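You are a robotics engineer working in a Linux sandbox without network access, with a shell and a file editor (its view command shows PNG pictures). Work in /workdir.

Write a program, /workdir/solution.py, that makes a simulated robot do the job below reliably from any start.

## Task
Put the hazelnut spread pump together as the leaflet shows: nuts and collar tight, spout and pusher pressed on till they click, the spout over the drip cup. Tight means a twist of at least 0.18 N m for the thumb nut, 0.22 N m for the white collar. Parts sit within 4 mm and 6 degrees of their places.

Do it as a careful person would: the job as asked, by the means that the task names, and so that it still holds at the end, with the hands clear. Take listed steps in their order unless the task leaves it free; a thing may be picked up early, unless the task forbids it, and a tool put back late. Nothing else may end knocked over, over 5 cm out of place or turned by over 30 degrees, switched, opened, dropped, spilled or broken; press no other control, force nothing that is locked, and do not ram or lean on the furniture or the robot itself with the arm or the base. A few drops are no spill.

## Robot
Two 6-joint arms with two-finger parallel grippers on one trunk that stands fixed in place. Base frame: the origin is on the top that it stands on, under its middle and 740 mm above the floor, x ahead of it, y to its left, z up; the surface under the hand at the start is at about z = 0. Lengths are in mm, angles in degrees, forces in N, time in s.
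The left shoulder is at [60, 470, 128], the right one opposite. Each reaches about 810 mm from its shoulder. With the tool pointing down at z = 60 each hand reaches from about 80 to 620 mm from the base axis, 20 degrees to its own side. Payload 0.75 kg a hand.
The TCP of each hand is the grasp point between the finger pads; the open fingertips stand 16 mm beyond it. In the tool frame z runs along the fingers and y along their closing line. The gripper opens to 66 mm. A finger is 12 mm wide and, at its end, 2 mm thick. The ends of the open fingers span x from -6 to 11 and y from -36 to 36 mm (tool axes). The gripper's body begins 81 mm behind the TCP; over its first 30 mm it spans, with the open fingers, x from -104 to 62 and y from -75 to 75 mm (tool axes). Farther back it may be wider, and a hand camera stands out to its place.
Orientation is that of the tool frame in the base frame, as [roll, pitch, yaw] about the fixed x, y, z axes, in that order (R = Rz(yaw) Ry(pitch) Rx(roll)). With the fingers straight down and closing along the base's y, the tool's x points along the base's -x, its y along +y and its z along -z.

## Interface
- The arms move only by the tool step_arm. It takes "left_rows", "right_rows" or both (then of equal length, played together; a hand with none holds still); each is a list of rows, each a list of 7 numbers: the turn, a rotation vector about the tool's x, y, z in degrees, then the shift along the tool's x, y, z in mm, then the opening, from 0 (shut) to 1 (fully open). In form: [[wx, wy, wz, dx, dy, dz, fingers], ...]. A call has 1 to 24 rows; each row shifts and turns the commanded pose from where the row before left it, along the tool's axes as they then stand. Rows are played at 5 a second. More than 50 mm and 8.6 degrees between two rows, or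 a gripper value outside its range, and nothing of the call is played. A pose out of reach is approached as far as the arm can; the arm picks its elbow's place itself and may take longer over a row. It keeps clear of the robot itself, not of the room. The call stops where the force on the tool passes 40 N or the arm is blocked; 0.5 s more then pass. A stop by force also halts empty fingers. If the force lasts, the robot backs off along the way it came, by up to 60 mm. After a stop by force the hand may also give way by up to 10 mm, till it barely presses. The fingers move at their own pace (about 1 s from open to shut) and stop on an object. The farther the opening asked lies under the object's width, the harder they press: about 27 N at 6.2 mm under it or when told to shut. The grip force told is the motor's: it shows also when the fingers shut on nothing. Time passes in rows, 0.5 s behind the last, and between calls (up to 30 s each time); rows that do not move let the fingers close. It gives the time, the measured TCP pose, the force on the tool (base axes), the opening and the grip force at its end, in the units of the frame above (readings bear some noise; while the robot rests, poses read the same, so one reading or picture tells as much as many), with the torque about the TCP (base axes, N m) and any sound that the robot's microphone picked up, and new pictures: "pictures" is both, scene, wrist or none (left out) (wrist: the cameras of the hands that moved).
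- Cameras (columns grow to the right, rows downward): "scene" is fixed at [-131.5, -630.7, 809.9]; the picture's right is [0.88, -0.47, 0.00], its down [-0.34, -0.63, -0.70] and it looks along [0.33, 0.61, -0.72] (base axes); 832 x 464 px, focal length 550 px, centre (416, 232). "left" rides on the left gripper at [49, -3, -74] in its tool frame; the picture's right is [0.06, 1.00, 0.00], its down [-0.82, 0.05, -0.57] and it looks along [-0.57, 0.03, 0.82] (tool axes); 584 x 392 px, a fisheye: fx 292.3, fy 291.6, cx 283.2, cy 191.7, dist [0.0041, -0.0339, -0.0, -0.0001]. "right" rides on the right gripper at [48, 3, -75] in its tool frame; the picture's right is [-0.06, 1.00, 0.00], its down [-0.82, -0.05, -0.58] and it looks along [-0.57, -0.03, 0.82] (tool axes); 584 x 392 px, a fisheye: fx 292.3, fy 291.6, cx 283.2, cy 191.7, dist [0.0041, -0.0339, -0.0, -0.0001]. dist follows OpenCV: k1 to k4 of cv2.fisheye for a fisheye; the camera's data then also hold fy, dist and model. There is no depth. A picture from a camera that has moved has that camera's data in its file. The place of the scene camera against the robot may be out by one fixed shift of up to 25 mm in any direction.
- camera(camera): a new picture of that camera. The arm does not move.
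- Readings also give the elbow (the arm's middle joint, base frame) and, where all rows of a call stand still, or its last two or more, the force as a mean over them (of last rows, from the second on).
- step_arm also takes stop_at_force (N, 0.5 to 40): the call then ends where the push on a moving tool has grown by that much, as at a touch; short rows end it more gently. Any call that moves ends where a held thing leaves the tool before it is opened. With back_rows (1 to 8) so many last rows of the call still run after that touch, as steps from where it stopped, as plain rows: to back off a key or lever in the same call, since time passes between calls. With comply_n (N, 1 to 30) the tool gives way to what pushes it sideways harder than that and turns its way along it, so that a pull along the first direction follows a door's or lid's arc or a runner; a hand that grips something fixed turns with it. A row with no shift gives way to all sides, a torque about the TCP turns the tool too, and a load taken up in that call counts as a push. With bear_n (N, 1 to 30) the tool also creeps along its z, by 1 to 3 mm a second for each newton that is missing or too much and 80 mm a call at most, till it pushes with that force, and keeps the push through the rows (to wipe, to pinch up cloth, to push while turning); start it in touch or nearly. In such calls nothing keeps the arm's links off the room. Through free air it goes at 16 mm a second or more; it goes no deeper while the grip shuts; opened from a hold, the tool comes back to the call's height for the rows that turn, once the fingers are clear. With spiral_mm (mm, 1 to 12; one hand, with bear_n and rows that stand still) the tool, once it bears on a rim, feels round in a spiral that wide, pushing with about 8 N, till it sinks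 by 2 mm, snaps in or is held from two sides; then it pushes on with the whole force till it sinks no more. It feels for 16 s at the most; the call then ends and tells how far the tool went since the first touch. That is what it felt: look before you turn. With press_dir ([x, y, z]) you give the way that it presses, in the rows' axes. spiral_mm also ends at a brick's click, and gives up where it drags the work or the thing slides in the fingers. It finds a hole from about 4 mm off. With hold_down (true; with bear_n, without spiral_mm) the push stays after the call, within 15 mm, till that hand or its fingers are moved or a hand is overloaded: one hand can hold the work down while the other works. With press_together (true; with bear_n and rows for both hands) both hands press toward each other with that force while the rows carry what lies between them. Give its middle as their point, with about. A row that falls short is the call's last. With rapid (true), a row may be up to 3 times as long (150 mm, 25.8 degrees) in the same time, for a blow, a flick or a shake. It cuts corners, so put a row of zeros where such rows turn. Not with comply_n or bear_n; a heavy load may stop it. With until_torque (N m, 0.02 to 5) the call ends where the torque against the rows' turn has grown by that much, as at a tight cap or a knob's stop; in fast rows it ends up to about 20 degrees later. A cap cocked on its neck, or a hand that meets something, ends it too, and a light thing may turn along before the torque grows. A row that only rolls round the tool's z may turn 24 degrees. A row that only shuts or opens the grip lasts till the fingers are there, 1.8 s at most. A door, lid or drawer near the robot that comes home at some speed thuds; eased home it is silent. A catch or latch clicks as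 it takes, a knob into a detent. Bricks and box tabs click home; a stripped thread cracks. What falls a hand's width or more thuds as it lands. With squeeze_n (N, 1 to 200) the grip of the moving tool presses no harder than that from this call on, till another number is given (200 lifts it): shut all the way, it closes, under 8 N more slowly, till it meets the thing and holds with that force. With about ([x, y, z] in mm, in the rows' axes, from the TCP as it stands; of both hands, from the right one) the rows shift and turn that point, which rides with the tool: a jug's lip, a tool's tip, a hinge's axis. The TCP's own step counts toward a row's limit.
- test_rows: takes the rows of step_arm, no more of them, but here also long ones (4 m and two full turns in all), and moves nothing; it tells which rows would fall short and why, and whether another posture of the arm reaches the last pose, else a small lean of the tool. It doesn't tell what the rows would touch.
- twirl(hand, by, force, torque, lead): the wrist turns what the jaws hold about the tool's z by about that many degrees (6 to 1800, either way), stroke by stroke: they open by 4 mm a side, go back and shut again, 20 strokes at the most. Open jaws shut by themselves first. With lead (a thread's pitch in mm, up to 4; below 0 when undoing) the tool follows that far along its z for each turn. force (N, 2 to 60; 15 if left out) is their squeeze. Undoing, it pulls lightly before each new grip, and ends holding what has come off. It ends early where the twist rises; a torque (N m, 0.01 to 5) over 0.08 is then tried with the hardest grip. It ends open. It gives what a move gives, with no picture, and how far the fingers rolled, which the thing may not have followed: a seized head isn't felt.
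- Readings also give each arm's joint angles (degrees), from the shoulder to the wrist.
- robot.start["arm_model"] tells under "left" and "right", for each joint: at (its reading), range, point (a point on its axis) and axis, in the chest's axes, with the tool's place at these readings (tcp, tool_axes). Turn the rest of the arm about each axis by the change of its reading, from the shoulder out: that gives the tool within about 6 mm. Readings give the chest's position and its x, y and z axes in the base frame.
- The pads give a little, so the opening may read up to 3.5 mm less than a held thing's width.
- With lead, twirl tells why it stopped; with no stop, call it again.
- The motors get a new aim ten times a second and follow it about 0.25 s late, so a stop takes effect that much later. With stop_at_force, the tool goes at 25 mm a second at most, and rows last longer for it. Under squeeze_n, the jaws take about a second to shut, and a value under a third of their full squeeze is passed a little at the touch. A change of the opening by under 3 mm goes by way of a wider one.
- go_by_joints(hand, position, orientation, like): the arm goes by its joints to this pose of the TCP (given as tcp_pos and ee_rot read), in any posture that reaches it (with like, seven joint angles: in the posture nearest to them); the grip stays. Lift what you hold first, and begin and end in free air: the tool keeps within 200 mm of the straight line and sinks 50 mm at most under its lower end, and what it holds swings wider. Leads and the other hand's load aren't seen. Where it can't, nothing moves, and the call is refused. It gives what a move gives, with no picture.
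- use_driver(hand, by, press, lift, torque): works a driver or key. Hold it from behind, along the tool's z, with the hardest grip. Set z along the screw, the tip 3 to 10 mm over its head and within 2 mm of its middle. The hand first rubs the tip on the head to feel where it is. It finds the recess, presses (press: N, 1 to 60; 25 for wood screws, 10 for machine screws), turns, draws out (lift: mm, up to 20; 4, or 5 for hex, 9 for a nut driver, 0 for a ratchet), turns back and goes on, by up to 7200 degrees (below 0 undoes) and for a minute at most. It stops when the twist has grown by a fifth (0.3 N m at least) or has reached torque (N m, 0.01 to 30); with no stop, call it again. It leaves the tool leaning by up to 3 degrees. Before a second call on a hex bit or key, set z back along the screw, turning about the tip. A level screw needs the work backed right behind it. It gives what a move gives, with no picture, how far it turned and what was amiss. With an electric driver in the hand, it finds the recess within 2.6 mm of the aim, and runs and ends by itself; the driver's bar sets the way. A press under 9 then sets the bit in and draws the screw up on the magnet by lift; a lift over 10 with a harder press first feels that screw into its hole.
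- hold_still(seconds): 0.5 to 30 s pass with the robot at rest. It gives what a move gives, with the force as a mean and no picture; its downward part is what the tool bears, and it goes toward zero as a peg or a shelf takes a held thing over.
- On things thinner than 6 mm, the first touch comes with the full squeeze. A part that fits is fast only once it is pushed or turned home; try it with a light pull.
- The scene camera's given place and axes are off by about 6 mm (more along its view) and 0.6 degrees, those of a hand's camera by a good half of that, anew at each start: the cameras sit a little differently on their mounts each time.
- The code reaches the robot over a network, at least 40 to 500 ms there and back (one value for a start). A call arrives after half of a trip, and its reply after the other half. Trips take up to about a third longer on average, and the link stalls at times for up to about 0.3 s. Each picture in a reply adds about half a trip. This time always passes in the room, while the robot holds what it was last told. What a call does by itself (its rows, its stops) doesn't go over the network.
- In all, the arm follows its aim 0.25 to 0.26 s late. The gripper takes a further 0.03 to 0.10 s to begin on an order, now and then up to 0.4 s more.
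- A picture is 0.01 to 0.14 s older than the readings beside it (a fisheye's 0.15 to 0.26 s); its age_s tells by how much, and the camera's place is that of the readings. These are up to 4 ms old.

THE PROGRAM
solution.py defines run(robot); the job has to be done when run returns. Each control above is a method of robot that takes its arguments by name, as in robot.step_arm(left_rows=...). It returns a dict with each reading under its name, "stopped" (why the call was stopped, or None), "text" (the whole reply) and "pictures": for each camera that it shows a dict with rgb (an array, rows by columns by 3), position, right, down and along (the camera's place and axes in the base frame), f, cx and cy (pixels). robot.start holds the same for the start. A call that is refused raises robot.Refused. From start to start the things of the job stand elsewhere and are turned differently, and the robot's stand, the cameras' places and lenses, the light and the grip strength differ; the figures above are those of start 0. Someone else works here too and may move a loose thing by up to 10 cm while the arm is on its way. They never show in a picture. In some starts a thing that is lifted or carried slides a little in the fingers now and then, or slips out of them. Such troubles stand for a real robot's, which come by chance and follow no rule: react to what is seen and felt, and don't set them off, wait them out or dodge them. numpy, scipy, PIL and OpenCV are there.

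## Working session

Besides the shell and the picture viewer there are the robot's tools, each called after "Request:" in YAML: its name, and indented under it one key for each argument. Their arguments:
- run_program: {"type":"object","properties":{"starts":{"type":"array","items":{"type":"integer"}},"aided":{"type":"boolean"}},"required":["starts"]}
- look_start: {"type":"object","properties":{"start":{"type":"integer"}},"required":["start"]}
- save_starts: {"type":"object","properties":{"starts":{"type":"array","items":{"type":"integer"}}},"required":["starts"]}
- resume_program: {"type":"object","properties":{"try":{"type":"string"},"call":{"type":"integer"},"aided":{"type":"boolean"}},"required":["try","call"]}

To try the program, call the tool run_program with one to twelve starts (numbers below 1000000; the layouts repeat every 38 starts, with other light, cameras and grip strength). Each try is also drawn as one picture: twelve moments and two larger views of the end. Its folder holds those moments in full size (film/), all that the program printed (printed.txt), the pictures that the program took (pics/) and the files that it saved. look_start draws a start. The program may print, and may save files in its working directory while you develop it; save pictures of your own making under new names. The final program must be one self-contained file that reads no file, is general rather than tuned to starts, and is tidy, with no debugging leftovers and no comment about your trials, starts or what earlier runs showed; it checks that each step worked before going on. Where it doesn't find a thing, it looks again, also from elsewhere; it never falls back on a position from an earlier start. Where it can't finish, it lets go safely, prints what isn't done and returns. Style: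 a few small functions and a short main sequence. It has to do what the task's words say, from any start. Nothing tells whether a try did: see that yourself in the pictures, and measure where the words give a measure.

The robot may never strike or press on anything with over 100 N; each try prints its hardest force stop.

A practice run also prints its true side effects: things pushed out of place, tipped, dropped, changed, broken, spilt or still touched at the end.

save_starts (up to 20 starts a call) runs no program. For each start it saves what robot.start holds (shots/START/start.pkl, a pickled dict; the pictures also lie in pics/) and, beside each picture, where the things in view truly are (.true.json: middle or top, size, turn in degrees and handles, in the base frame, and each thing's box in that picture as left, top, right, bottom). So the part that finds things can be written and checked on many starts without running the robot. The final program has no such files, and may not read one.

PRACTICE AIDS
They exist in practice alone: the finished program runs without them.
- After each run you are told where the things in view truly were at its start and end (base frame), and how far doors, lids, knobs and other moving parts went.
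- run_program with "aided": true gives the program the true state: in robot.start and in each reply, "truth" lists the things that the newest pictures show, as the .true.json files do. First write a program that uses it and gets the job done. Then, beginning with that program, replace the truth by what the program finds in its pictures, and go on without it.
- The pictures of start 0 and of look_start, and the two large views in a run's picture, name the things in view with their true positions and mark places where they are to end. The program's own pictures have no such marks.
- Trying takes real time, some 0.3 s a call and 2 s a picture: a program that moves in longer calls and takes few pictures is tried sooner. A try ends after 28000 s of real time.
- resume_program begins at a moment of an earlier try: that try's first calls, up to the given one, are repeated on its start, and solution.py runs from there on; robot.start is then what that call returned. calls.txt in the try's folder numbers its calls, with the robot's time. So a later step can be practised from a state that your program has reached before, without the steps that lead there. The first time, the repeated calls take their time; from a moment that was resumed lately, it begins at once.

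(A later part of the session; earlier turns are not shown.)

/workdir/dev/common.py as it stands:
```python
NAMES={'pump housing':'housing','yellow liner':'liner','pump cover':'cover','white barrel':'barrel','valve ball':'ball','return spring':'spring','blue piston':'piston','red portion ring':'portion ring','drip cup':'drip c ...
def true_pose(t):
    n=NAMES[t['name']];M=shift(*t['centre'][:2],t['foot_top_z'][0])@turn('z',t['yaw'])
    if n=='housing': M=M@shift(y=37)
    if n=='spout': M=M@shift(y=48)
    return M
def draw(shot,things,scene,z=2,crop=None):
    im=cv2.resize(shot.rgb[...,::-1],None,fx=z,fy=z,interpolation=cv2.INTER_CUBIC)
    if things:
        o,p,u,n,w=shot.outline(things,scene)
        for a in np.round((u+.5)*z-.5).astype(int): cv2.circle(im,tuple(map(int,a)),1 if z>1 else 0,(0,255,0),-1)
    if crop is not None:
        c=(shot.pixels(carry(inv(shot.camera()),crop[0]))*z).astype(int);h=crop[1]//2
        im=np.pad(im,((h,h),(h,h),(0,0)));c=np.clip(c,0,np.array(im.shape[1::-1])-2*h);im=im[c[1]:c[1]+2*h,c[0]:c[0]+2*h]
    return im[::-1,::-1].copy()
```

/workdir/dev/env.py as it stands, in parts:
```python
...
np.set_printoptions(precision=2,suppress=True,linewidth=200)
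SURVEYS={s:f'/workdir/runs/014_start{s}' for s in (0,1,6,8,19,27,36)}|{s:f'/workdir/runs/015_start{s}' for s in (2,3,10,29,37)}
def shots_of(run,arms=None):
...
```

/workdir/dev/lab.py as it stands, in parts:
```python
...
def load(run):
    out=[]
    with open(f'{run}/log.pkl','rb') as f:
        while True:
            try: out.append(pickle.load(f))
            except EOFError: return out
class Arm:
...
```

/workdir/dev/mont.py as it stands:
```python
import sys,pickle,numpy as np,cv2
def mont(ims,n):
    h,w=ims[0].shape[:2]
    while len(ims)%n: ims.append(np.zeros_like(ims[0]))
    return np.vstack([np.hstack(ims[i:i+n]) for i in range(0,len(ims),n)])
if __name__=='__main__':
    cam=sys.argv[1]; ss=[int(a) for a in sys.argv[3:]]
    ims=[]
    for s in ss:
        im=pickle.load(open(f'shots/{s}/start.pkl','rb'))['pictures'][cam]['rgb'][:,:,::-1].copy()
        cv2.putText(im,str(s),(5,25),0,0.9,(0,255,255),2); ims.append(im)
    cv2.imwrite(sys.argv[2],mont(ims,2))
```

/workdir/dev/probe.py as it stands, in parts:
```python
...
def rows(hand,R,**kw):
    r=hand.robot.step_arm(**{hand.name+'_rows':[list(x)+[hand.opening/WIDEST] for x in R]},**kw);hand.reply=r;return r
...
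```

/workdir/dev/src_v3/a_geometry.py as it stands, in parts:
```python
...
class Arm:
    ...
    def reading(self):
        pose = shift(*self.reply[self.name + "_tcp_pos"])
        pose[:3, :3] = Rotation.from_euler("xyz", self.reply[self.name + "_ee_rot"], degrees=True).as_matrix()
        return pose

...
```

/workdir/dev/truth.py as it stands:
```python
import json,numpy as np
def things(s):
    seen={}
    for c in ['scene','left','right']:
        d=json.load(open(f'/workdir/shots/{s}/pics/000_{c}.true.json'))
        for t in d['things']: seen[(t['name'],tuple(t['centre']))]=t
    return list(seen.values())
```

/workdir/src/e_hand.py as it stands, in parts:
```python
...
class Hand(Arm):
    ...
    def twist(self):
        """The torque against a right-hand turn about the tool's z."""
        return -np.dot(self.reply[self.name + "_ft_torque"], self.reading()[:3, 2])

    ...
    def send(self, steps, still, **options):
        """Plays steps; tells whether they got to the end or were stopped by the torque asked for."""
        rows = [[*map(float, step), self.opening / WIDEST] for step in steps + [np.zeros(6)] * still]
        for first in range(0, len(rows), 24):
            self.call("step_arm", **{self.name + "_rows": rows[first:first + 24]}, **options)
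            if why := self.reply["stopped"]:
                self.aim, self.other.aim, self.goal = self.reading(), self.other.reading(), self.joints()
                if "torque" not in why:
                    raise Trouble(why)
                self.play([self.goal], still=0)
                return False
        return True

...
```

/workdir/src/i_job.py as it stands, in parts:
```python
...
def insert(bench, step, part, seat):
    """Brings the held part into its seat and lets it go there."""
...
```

```bash
cd /workdir/dev; cat > t_tw.py <<'E'
from env import *
for arg in sys.argv[1:]:
    run,name=arg.split(':');run=run.replace('_','_start');L=load('/workdir/runs/'+run);out=[];T=[];grips=[];cur=[]
    for i,(n,kw,r) in enumerate(L):
        T=r.get('truth') or T
        if n!='step_arm': continue
        h=[k[:-5] for k in kw if k.endswith('_rows')][0];rows=kw[h+'_rows']
        A=Arm.__new__(Arm);A.name=h;A.side=SIDES[h];A.reply=r;P=A.reading();tw=-np.dot(r[h+'_ft_torque'],P[:3,2])
        c=[t for t in T if name in t['name'] and norm(np.array(t['centre'])-P[:3,3])<40 and 110<t['centre'][2]<(123 if name=='nut' else 138)]
        if rows[-1][6]==0 and c: cur.append(f"{sum(x[2] for x in rows):.0f}:{tw:.2f}@{c[0]['yaw']:.0f}{'!' if r['stopped'] else ''}")
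        elif cur: grips.append(f"[{i} g{L[i-1][2].get(h+'_gripper_force')}] "+' '.join(x.replace('4:','').replace('0.','.') for x in cur));cur=[]
    print(run);print('\n'.join(g for g in grips if '!' in g or g.count('@')>2))
E
OMP_NUM_THREADS=1 python3 t_tw.py 028_25:nut 028_8:nut 028_10:nut 027_0:nut 028_29:nut 028_2:collar 028_6:collar; grep -h "strokes" ../runs/028_start{25,10}/log.txt | cut -c1-100
```

```text
028_start25
[408 g13.2] 0:-.02@168 120:-.16@83! 0:-.00@83
[423 g27.3] 0:.00@83 .06@78 .10@74 .14@70 .17@66 .18@63 .22@61 .24@61 .17@61 .08@61
[442 g10.7] 0:.00@61 120:-.14@56! 0:-.01@56
[459 g27.4] 0:.00@56 .00@56 .01@56 .06@56 .22@56 .30@54 .33@52 .33@51 .31@47 .41@43
[472 g27.4] 0:-.01@43 .19@43 .11@43
[479 g10.8] 0:.04@43 120:-.07@42! 1:.04@42
[495 g27.0] 0:.01@42 .20@39 .16@36 .20@33 .23@32 .18@32 .12@32
[511 g26.7] 0:-.08@32 .21@32 .18@29 .25@26 .26@23 .25@21 .31@21 .30@20 .20@20
028_start8
[417 g23.5] 0:.00@44 212:.07@-159 88:.07@113
[424 g23.6] 0:-.03@115 212:-.19@6! -0:-.16@7
[440 g23.0] 0:.04@7 .20@3 .25@-2 .24@-4 .23@-4 .18@-4 .11@-4
[450 g23.3] 0:-.02@-4 .10@-4 .33@-6 .39@-9
[465 g22.7] 0:.05@-9 212:-.07@-9! 1:.13@-9
[475 g22.9] 0:-.02@-9 .07@-9 .13@-9 .33@-9 .39@-11
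028_start10
[493 g32.9] 0:.03@-89 212:.06@58 88:.07@-31
[499 g33.4] 0:.02@-30 212:-.14@-115! 0:-.10@-114
[511 g32.7] 0:.08@-114 .16@-118 .25@-122 .30@-126 .39@-131
[523 g32.8] 0:-.05@-131 -.01@-131 .11@-131 .24@-131 .39@-132
027_start0
[398 g27.3] 0:-.01@3 119:.05@-115 40:.02@-155
[409 g26.7] 0:.02@-157 119:.00@81 40:.05@41
[422 g27.1] 0:-.03@41 119:.02@-71 40:.00@-106
[437 g27.1] 0:-.03@-106 119:-.13@-123!
[451 g27.3] 0:.02@-123 5:.07@-128 5:.12@-132 5:.28@-136 5:.19@-142 119:-.18@-152!
[465 g26.6] 0:.04@-151 5:.24@-152 5:.19@-152 5:.17@-152 5:.08@-152 119:-.19@-154!
[480 g26.8] 0:.08@-154 5:.21@-158 5:.27@-162 5:.27@-167 5:.22@-171 5:.23@-172 5:.16@-172
[631 g27.2] 120:.05@12 120:.03@-108 0:.07@-108
[639 g26.5] 0:-.04@-107 120:.02@133 120:.11@14 0:.05@14
[647 g26.8] 0:-.00@14 120:-.14@-71!
[661 g26.7] 0:-.04@-71 5:.15@-75 5:.22@-79 5:.26@-83 5:.38@-86
028_start29
[414 g13.3] 0:-.05@134 80:-.04@67! -0:-.06@67
[425 g33.5] 0:.03@67 .02@62 .05@57 .01@53
[441 g12.6] 0:-.06@-10 80:-.13@-73! 1:.04@-73
[454 g33.8] 0:-.02@-73 .04@-77 -.02@-81
[468 g11.0] 0:.01@-81 80:-.04@-137! 1:.10@-137
028_start2
[380 g27.9] 0:.03@-11 300:-.68@-146! -0:-.71@-146
[391 g26.7] 0:-.02@-146 .36@-147 .35@-147 .69@-148
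[401 g26.7] 0:-.00@-147 .44@-148 .28@-148
[443 gNone] -0:-.01@-148 -0:.05@-148 -0:-.02@-148
028_start6
[353 g29.9] 0:-.02@-120 300:-.96@101! -0:-.95@101
[509 gNone] -0:.05@100 -0:.02@100 -0:.01@100
[219 415] strokes right -60 60 18.0 (array([46.4, 44.2, 39.7,  0.2, 80.3, -1.1]), 587.5589888536047)
[438 751] strokes left -150 150 0.0 (array([35. , 41.8, 43.2,  0.7, 96.7,  3.5]), 583.011387551271)
```

```bash
cd /workdir/dev; cat > t_tw2.py <<'E'
from env import *
for arg in sys.argv[1:]:
    run,name=arg.split(':');run=run.replace('_','_start');L=load('/workdir/runs/'+run);S={}
    for i,(n,kw,r) in enumerate(L):
        H=[t for t in r.get('truth',[]) if 'housing' in t['name']]
        for t in r.get('truth',[]):
            if name in t['name'] and H and norm(np.array(t['centre'][:2])-H[0]['centre'][:2])<100 and 110<t['centre'][2]<(129 if name=='nut' else 143):
                k=[k for k in S if norm(np.array(k)-t['centre'][:2])<20];k=k[0] if k else tuple(t['centre'][:2]);S.setdefault(k,[]).append((i,t['yaw'],t['centre'][2]))
    for k,v in S.items():
        v=np.array(v);d=(-np.diff(v[:,1])+40)%360-40;tot=np.r_[0,np.cumsum(d)];ch=[0]+[j for j in range(1,len(v)) if v[j,2]!=v[j-1,2]]
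        print(run,k,'first yaw',v[:4,1],'last',v[-1,1],'total',tot[-1],' '.join(f"{tot[j]:.0f}:{v[j,2]:.0f}" for j in ch))
E
OMP_NUM_THREADS=1 python3 t_tw2.py 028_25:nut 028_8:nut 028_10:nut 027_0:nut 028_2:collar 028_6:collar; grep -h "strokes" ../runs/027_start0/printed.txt | cut -c1-100; for r in 012 013 021; do grep -i -A3 "twirl" ../runs/${r}_start0/printed.txt | cut -c1-250 | head -6; done; python3 - <<'E'
import sys;sys.path.insert(0,'/workdir/dev')
from lab import load
for run in ('012','013','021'):
    for n,kw,r in load(f'/workdir/runs/{run}_start0'):
        if n=='twirl': print(run,kw,[l for l in r['text'].split('\n') if not l.startswith(('left_','right_','chest','truth','left j','right j'))])
E
```

```text
028_start25 (476.0, -23.0) first yaw [73. 73. 73. 73.] last 20.0 total 2213.0 0:127 228:126 552:125 984:124 1307:123 1632:122 2064:121
028_start8 (390.0, -97.0) first yaw [13. 13. 13. 13.] last -11.0 total 2184.0 0:127 295:126 593:125 1193:124 1483:123 1770:122 2060:121
028_start8 (390.0, 47.0) first yaw [130. 130. 130. 130.] last -23.0 total 873.0 0:127 296:126 582:125
028_start10 (497.0, 158.0) first yaw [-109. -109. -109. -109.] last -132.0 total 2183.0 0:127 295:126 588:125 1187:124 1483:123 1780:122 1993:121
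027_start0 (396.0, -38.0) first yaw [-100. -100. -100. -100.] last -172.0 total 2232.0 0:127 255:126 573:125 1042:124 1345:123 1657:122 2019:121
027_start0 (383.0, 101.0) first yaw [-6. -7. -7. -7.] last -86.0 total 2240.0 0:128 1:127 353:126 711:125 1070:124 1423:123 1782:122 2140:121
028_start2 (360.0, 15.0) first yaw [-133. -133. -133. -133.] last -147.0 total 734.0 0:141 300:139 599:137 599:136 733:135
028_start6 (405.0, -36.0) first yaw [116. 116. 116. 116.] last 100.0 total 736.0 0:141 300:140 300:139 596:136 735:135
[212] strokes right 160 6.0 [[ 50.9  40.6  45.7   3.7  91.2 -81.4]
[531] strokes left 240 0.0 [[  48.9   29.4   64.7   -2.    88.3  119.4]
[280.9] twirl: at [369.2 113.6 149.5] err [-11.8   7.1 131.8] [  -0.7   -1.  -116.9] F [0.6 0.3 1.7] T [0.22, 0.1, -0.02] gap 0.0 1.4 the grip shut on nothing {'stops so far': '1, the hardest at 40 N', 'fingers rolled': 151.0, 'strokes': 3} ['stops s
    truth {'name': 'pump housing', 'centre': [351.0, 33.0, 64.0], 'yaw': -86.0, 'tilt': 0, 'foot_top_z': [0.0, 127.0]}
    truth {'name': 'thumb nut', 'centre': [352.0, 108.0, 136.0], 'yaw': 133.0, 'tilt': 14, 'foot_top_z': [124.0, 147.0]}
    truth {'name': 'thumb nut', 'centre': [125.0, 263.0, 8.0], 'yaw': -43.0, 'tilt': 0, 'foot_top_z': [0.0, 16.0]}
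[283.1] twirl: at [369.1 113.4 149.3] err [-11.9   6.9 131.6] [  -0.8   -1.  -117. ] F [-0.   0.9  1. ] T [0.06, -0.03, 0.01] gap 0.0 1.1 the jaws are shut, and hold nothing {'stops so far': '1, the hardest at 40 N', 'fingers rolled': 0.0, 'strokes':
    truth {'name': 'pump housing', 'centre': [351.0, 33.0, 64.0], 'yaw': -86.0, 'tilt': 0, 'foot_top_z': [0.0, 127.0]}
[135.3] twirl: at [382.4 105.4 154.2] err [  1.1  -0.9 137.2] [   0.     1.3 -172.8] F [-0.1 -0.2  1.3] T [0.09, 0.0, -0.01] gap 0.2 7.8 the grip shut on nothing fingers rolled: 150.0 strokes: 2
    truth pump housing [352.0, 30.0, 64.0] -84.0 0 
    truth thumb nut [164.0, 109.0, 13.0] 88.0 90 
    truth thumb nut [125.0, 263.0, 8.0] -43.0 0 
[137.4] twirl: at [382.5 105.5 154. ] err [  1.2  -0.8 137. ] [   0.     1.3 -172.7] F [-0.2 -0.1  0.8] T [0.1, 0.01, 0.03] gap 0.2 8.3 the jaws are shut, and hold nothing fingers rolled: 0.0 strokes: 0
    truth pump housing [352.0, 30.0, 64.0] -84.0 0 
[211] twirl 360 {'lead': 1.0, 'torque': 0.25} fingers rolled: 179.0 | strokes: 5 | stopped: the arm has no room for the strokes [384.9 101.9 143.6] [  47.5   31.4   60.5    1.    94.5 -155.3] T [-0.08, -0.16, 0.07] 27.0 333.9
[213] <14> side | rel: mine [-74.5  -4.5 128.8] tilt 11.6 true [-72.4   0.8 127. ] tilt 0 yaw -161.0 z [119.0, 135.0]
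[213] [([382.0, 106.0, 127.0], 115.0, 0, [119.0, 135.0]), ([125.0, 263.0, 8.0], -43.0, 0, [0.0, 16.0])]
[214] twirl 360 {'lead': 1.0, 'torque': 0.25} fingers rolled: 46.0 | strokes: 3 | stopped: the arm has no room for the strokes [384.8 102.2 142.8] [  47.6   31.3   60.7    0.5   94.3 -175.2] T [-0.03, 0.18, 0.05] 26.7 370.7
[216] <15> side | rel: mine [-75.4  -4.1 127.9] tilt 11.4 true [-72.4   0.8 126. ] tilt 0 yaw 154.0 z [118.0, 134.0]
[216] [([382.0, 106.0, 126.0], 70.0, 0, [118.0, 134.0]), ([125.0, 263.0, 8.0], -43.0, 0, [0.0, 16.0])]
012 {'hand': 'left', 'by': 360, 'force': 15, 'torque': 0.25, 'lead': 1} ['time: 280.9', 'stops so far: 1, the hardest at 40 N', 'fingers rolled: 151.0', 'strokes: 3', 'stopped: the grip shut on nothing']
012 {'hand': 'left', 'by': 360, 'force': 15, 'torque': 0.25, 'lead': 1} ['time: 283.1', 'stops so far: 1, the hardest at 40 N', 'fingers rolled: 0.0', 'strokes: 0', 'stopped: the jaws are shut, and hold nothing']
012 {'hand': 'left', 'by': 360, 'force': 15, 'torque': 0.25, 'lead': 1} ['time: 285.2', 'stops so far: 1, the hardest at 40 N', 'fingers rolled: 0.0', 'strokes: 0', 'stopped: the jaws are shut, and hold nothing']
012 {'hand': 'left', 'by': 360, 'force': 15, 'torque': 0.25, 'lead': 1} ['time: 287.4', 'stops so far: 1, the hardest at 40 N', 'fingers rolled: 0.0', 'strokes: 0', 'stopped: the jaws are shut, and hold nothing']
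013 {'hand': 'left', 'by': 360, 'force': 15, 'torque': 0.25, 'lead': 1} ['time: 135.3', 'fingers rolled: 150.0', 'strokes: 2', 'stopped: the grip shut on nothing']
013 {'hand': 'left', 'by': 360, 'force': 15, 'torque': 0.25, 'lead': 1} ['time: 137.4', 'fingers rolled: 0.0', 'strokes: 0', 'stopped: the jaws are shut, and hold nothing']
013 {'hand': 'left', 'by': 360, 'force': 15, 'torque': 0.25, 'lead': 1} ['time: 139.6', 'fingers rolled: 0.0', 'strokes: 0', 'stopped: the jaws are shut, and hold nothing']
021 {'hand': 'left', 'by': 360, 'lead': 1.0, 'torque': 0.25} ['time: 333.9', 'fingers rolled: 179.0', 'strokes: 5', 'stopped: the arm has no room for the strokes']
021 {'hand': 'left', 'by': 360, 'lead': 1.0, 'torque': 0.25} ['time: 370.7', 'fingers rolled: 46.0', 'strokes: 3', 'stopped: the arm has no room for the strokes']
```

```bash
cd /workdir; ls; wc -l src/*.py dev/*.py; cat solution.py; cat dev/harness.py
```

```text
dev
pics
runs
shots
solution.py
src
start0
   123 src/a_geometry.py
   149 src/b_things.py
   194 src/c_camera.py
   167 src/d_finding.py
   172 src/e_hand.py
   154 src/f_planning.py
   122 src/g_looking.py
   152 src/h_handling.py
   124 src/i_job.py
    41 dev/boxfit.py
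    49 dev/bundle0.py
    15 dev/common.py
    18 dev/cover.py
    18 dev/cover2.py
     8 dev/crops.py
    28 dev/dims.py
    12 dev/drift.py
     4 dev/ed.py
    37 dev/env.py
    34 dev/errfit.py
    21 dev/errfit2.py
   113 dev/fake.py
    52 dev/fing.py
    19 dev/fit1.py
    74 dev/harness.py
    94 dev/lab.py
    16 dev/layouts.py
   118 dev/mech.py
    12 dev/mont.py
    14 dev/notes.py
     6 dev/plot.py
    55 dev/probe.py
    12 dev/sheet.py
    10 dev/show1.py
     9 dev/t_cal.py
    22 dev/t_col.py
    14 dev/t_find.py
    11 dev/t_fit.py
    22 dev/t_k.py
    14 dev/t_k2.py
    22 dev/t_lag.py
     8 dev/t_lag2.py
     8 dev/t_leaf.py
     8 dev/t_log.py
    17 dev/t_mem.py
     7 dev/t_o2.py
    21 dev/t_ortho.py
    17 dev/t_plan.py
    18 dev/t_plan2.py
    14 dev/t_plan3.py
     5 dev/t_prof.py
    10 dev/t_settle.py
     4 dev/t_show.py
    29 dev/t_tau.py
    12 dev/t_tw.py
    11 dev/t_tw2.py
    24 dev/t_yaw.py
     7 dev/truth.py
     5 dev/v2.py
     5 dev/v3.py
    26 dev/views.py
   155 dev/vis0.py
  2762 total
exec(open('/workdir/dev/harness.py').read())
ATTEMPTS=2
def run(robot):
    s=int(os.getcwd().split('start')[-1])
    if s in (10,29,8,25): trial(robot,[0,1,2,3,4,5,6,7],950,(0,1,3,4,6))
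    else: trial(robot,[2,5,6,7,8,9,10,11,12],1050,(6,7,9,10))
"""Runs the src modules with logging (development only)."""
import sys,glob,pickle,time,os,traceback,hashlib,resource
sys.path.insert(0,'/workdir/dev')
for f in sorted(glob.glob('/workdir/src/*.py')): exec(compile(open(f).read(),f,'exec'))
from lab import Log,load
exec(open('/workdir/dev/common.py').read())
cv2.setNumThreads(1)
np.set_printoptions(precision=1,suppress=True,linewidth=250,legacy='1.25')
LOG=[];DEV=dict(n=0,bench=None,calls=0,truth=[],t=0,cap=1e9,out=None,states=None,fresh=0)
class TimeUp(BaseException): pass
def say(*a):
    if DEV['out'] is None: DEV['out']=open('log.txt','w')
    print(*a,file=DEV['out'],flush=True)
class Rec(Log):
    def __getattr__(s,n):
        g=Log.__getattr__(s,n)
        def f(**kw):
            if DEV['t']>DEV['cap']: raise TimeUp
            try: r=g(**kw)
            except s.Refused as e: say('   REFUSED',n,e);raise
            DEV['calls']+=1;DEV['t']=r.get('time',DEV['t'])
            if r.get('truth'): DEV['truth']=r['truth']
            ex=[l for l in r['text'].split('\n') if l and not l.startswith(('left_','right_','chest','time','truth','stopped','stops so','head pan')) and 'allow a turn' not in l]
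            if ex and n!='camera' or 'click' in r['text']: say('   TEXT',DEV['calls'],n,ex)
            if r.get('stopped'): say('   STOP',DEV['calls'],r['stopped'][:150])
            return r
        return f
def state(b):
    idx={id(o):i for i,o in enumerate(b.hands+b.scene)}
    return dict(calls=DEV['calls'],table=b.table and (b.table.size,b.table.place),surveys=b.surveys,
      hands=[{k:(idx.get(id(v)) if k=='load' else (v[0],idx.get(id(v[1]))) if k=='taken_from' else {a:c for a,c in v.items() if a not in('pictures','truth')} if k=='reply' else v) for k,v in h.__dict__.items() if k not in('robot','other')} for h in b.hands],
      scene=[(t.name,idx.get(id(t.base)),t.place,t.seat) for t in b.scene])
def note(*a,shot=None,things=(),parts=False,quiet=False):
    a=[round(float(x),2) if isinstance(x,(float,np.floating)) else x for x in a];b=DEV['bench']
    if shot is not None:
        DEV['n']+=1;a=[f"<{DEV['n']}>"]+a;im=draw(shot,list(things),b.scene);cv2.imwrite(f"n{DEV['n']:03d}.jpg",im,[1,90])
        if DEV['states'] is None: DEV['states']=open('states.pkl','wb')
        pickle.dump(dict(state(b),n=DEV['n'],call=shot.call,hand=shot.arm.name,joints=shot.joints,gap=shot.gap,error=shot.error,truth=DEV['truth'],tag=a[1]),DEV['states']);DEV['states'].flush()
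        if parts: a.append(' '.join(f"{t.name[:4]}:{match(t,[shot],b.scene):.2f}" for t in things[1:]))
    for t in things[-1:]: a.append(true_note(t))
    say(f"[{DEV['calls']} {DEV['t']:.0f}]",*a)
_look=Hand.look
def look(s): x=_look(s);x.call=DEV['calls'];return x
Hand.look=look
def true_note(t):
    T=[x for x in DEV['truth'] if NAMES.get(x['name'])==t.name]
    if not T: return ''
    x=min(T,key=lambda x:norm(x['centre']-t.centre()));H=[h for h in DEV['truth'] if 'housing' in h['name']];B=DEV['bench'].named('housing')[0]
    if H and norm((t.centre()-B.pose[:3,3])[:2])<150 and (t.base is not None):
        Hp=true_pose(H[0]);return f"| mine {carry(inv(B.pose),t.centre())} t{np.degrees(np.arccos(min(1,t.pose[2,2]))):.1f} true {carry(inv(Hp),x['centre'])} t{x['tilt']} y{(x['yaw']-H[0]['yaw']+180)%360-180:.0f} {x['foot_top_z']}"
    return f"| mine-true {t.centre()-x['centre']} t{np.degrees(np.arccos(min(1,t.pose[2,2]))):.1f}/{x['tilt']}"
def save(bench,name): pickle.dump(state(bench),open(name,'wb'));say('saved',name,'at call',DEV['calls'])
def revive(st,robot=None):
    b=Bench.__new__(Bench);b.robot=robot;b.hands=[Hand.__new__(Hand) for _ in SIDES];b.scene=[Thing(n,p) for n,_,p,_ in st['scene']];O=b.hands+b.scene;b.surveys=st['surveys']
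    for t,(_,i,_,seat) in zip(b.scene,st['scene']): t.base=None if i is None else O[i];t.seat=seat
    for h,d in zip(b.hands,st['hands']):
        h.__dict__.update(d);h.robot=robot;h.load=None if d['load'] is None else O[d['load']]
        if 'taken_from' in d: h.taken_from=(d['taken_from'][0],None if d['taken_from'][1] is None else O[d['taken_from'][1]])
    b.hands[0].other,b.hands[1].other=b.hands[::-1]
    b.table=Solid('table',st['table'][0],-5000,5000,0,st['table'][1]);DEV['bench']=b;DEV['calls']=st['calls'];return b
def restore(robot,name): return revive(pickle.load(open(name,'rb')),robot)
def trial(robot,steps,cap,skippable=()):
    robot=Rec(robot);DEV['cap']=cap;DEV['bench']=b=Bench(robot);out=[];t0=time.time()
    try:
        survey(b);save(b,'survey.pkl')
        for i in steps:
            t=DEV['t'];ok=do_step(b,STEPS[i]);out.append(f"{STEPS[i].name[:4]}{'' if ok else ' FAIL'} {DEV['t']-t:.0f}");save(b,f'step{i}.pkl')
            if not ok:
                clear_hands(b)
                if i not in skippable: break
        clear_hands(b)
    except TimeUp: out.append('TIME UP')
    except Exception: say(traceback.format_exc());out.append('CRASH '+traceback.format_exc()[-300:])
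    print(' | '.join(out),f"| sim {DEV['t']:.0f} real {time.time()-t0:.0f} cpu {time.process_time():.0f} rss {resource.getrusage(0).ru_maxrss//1024}")
```

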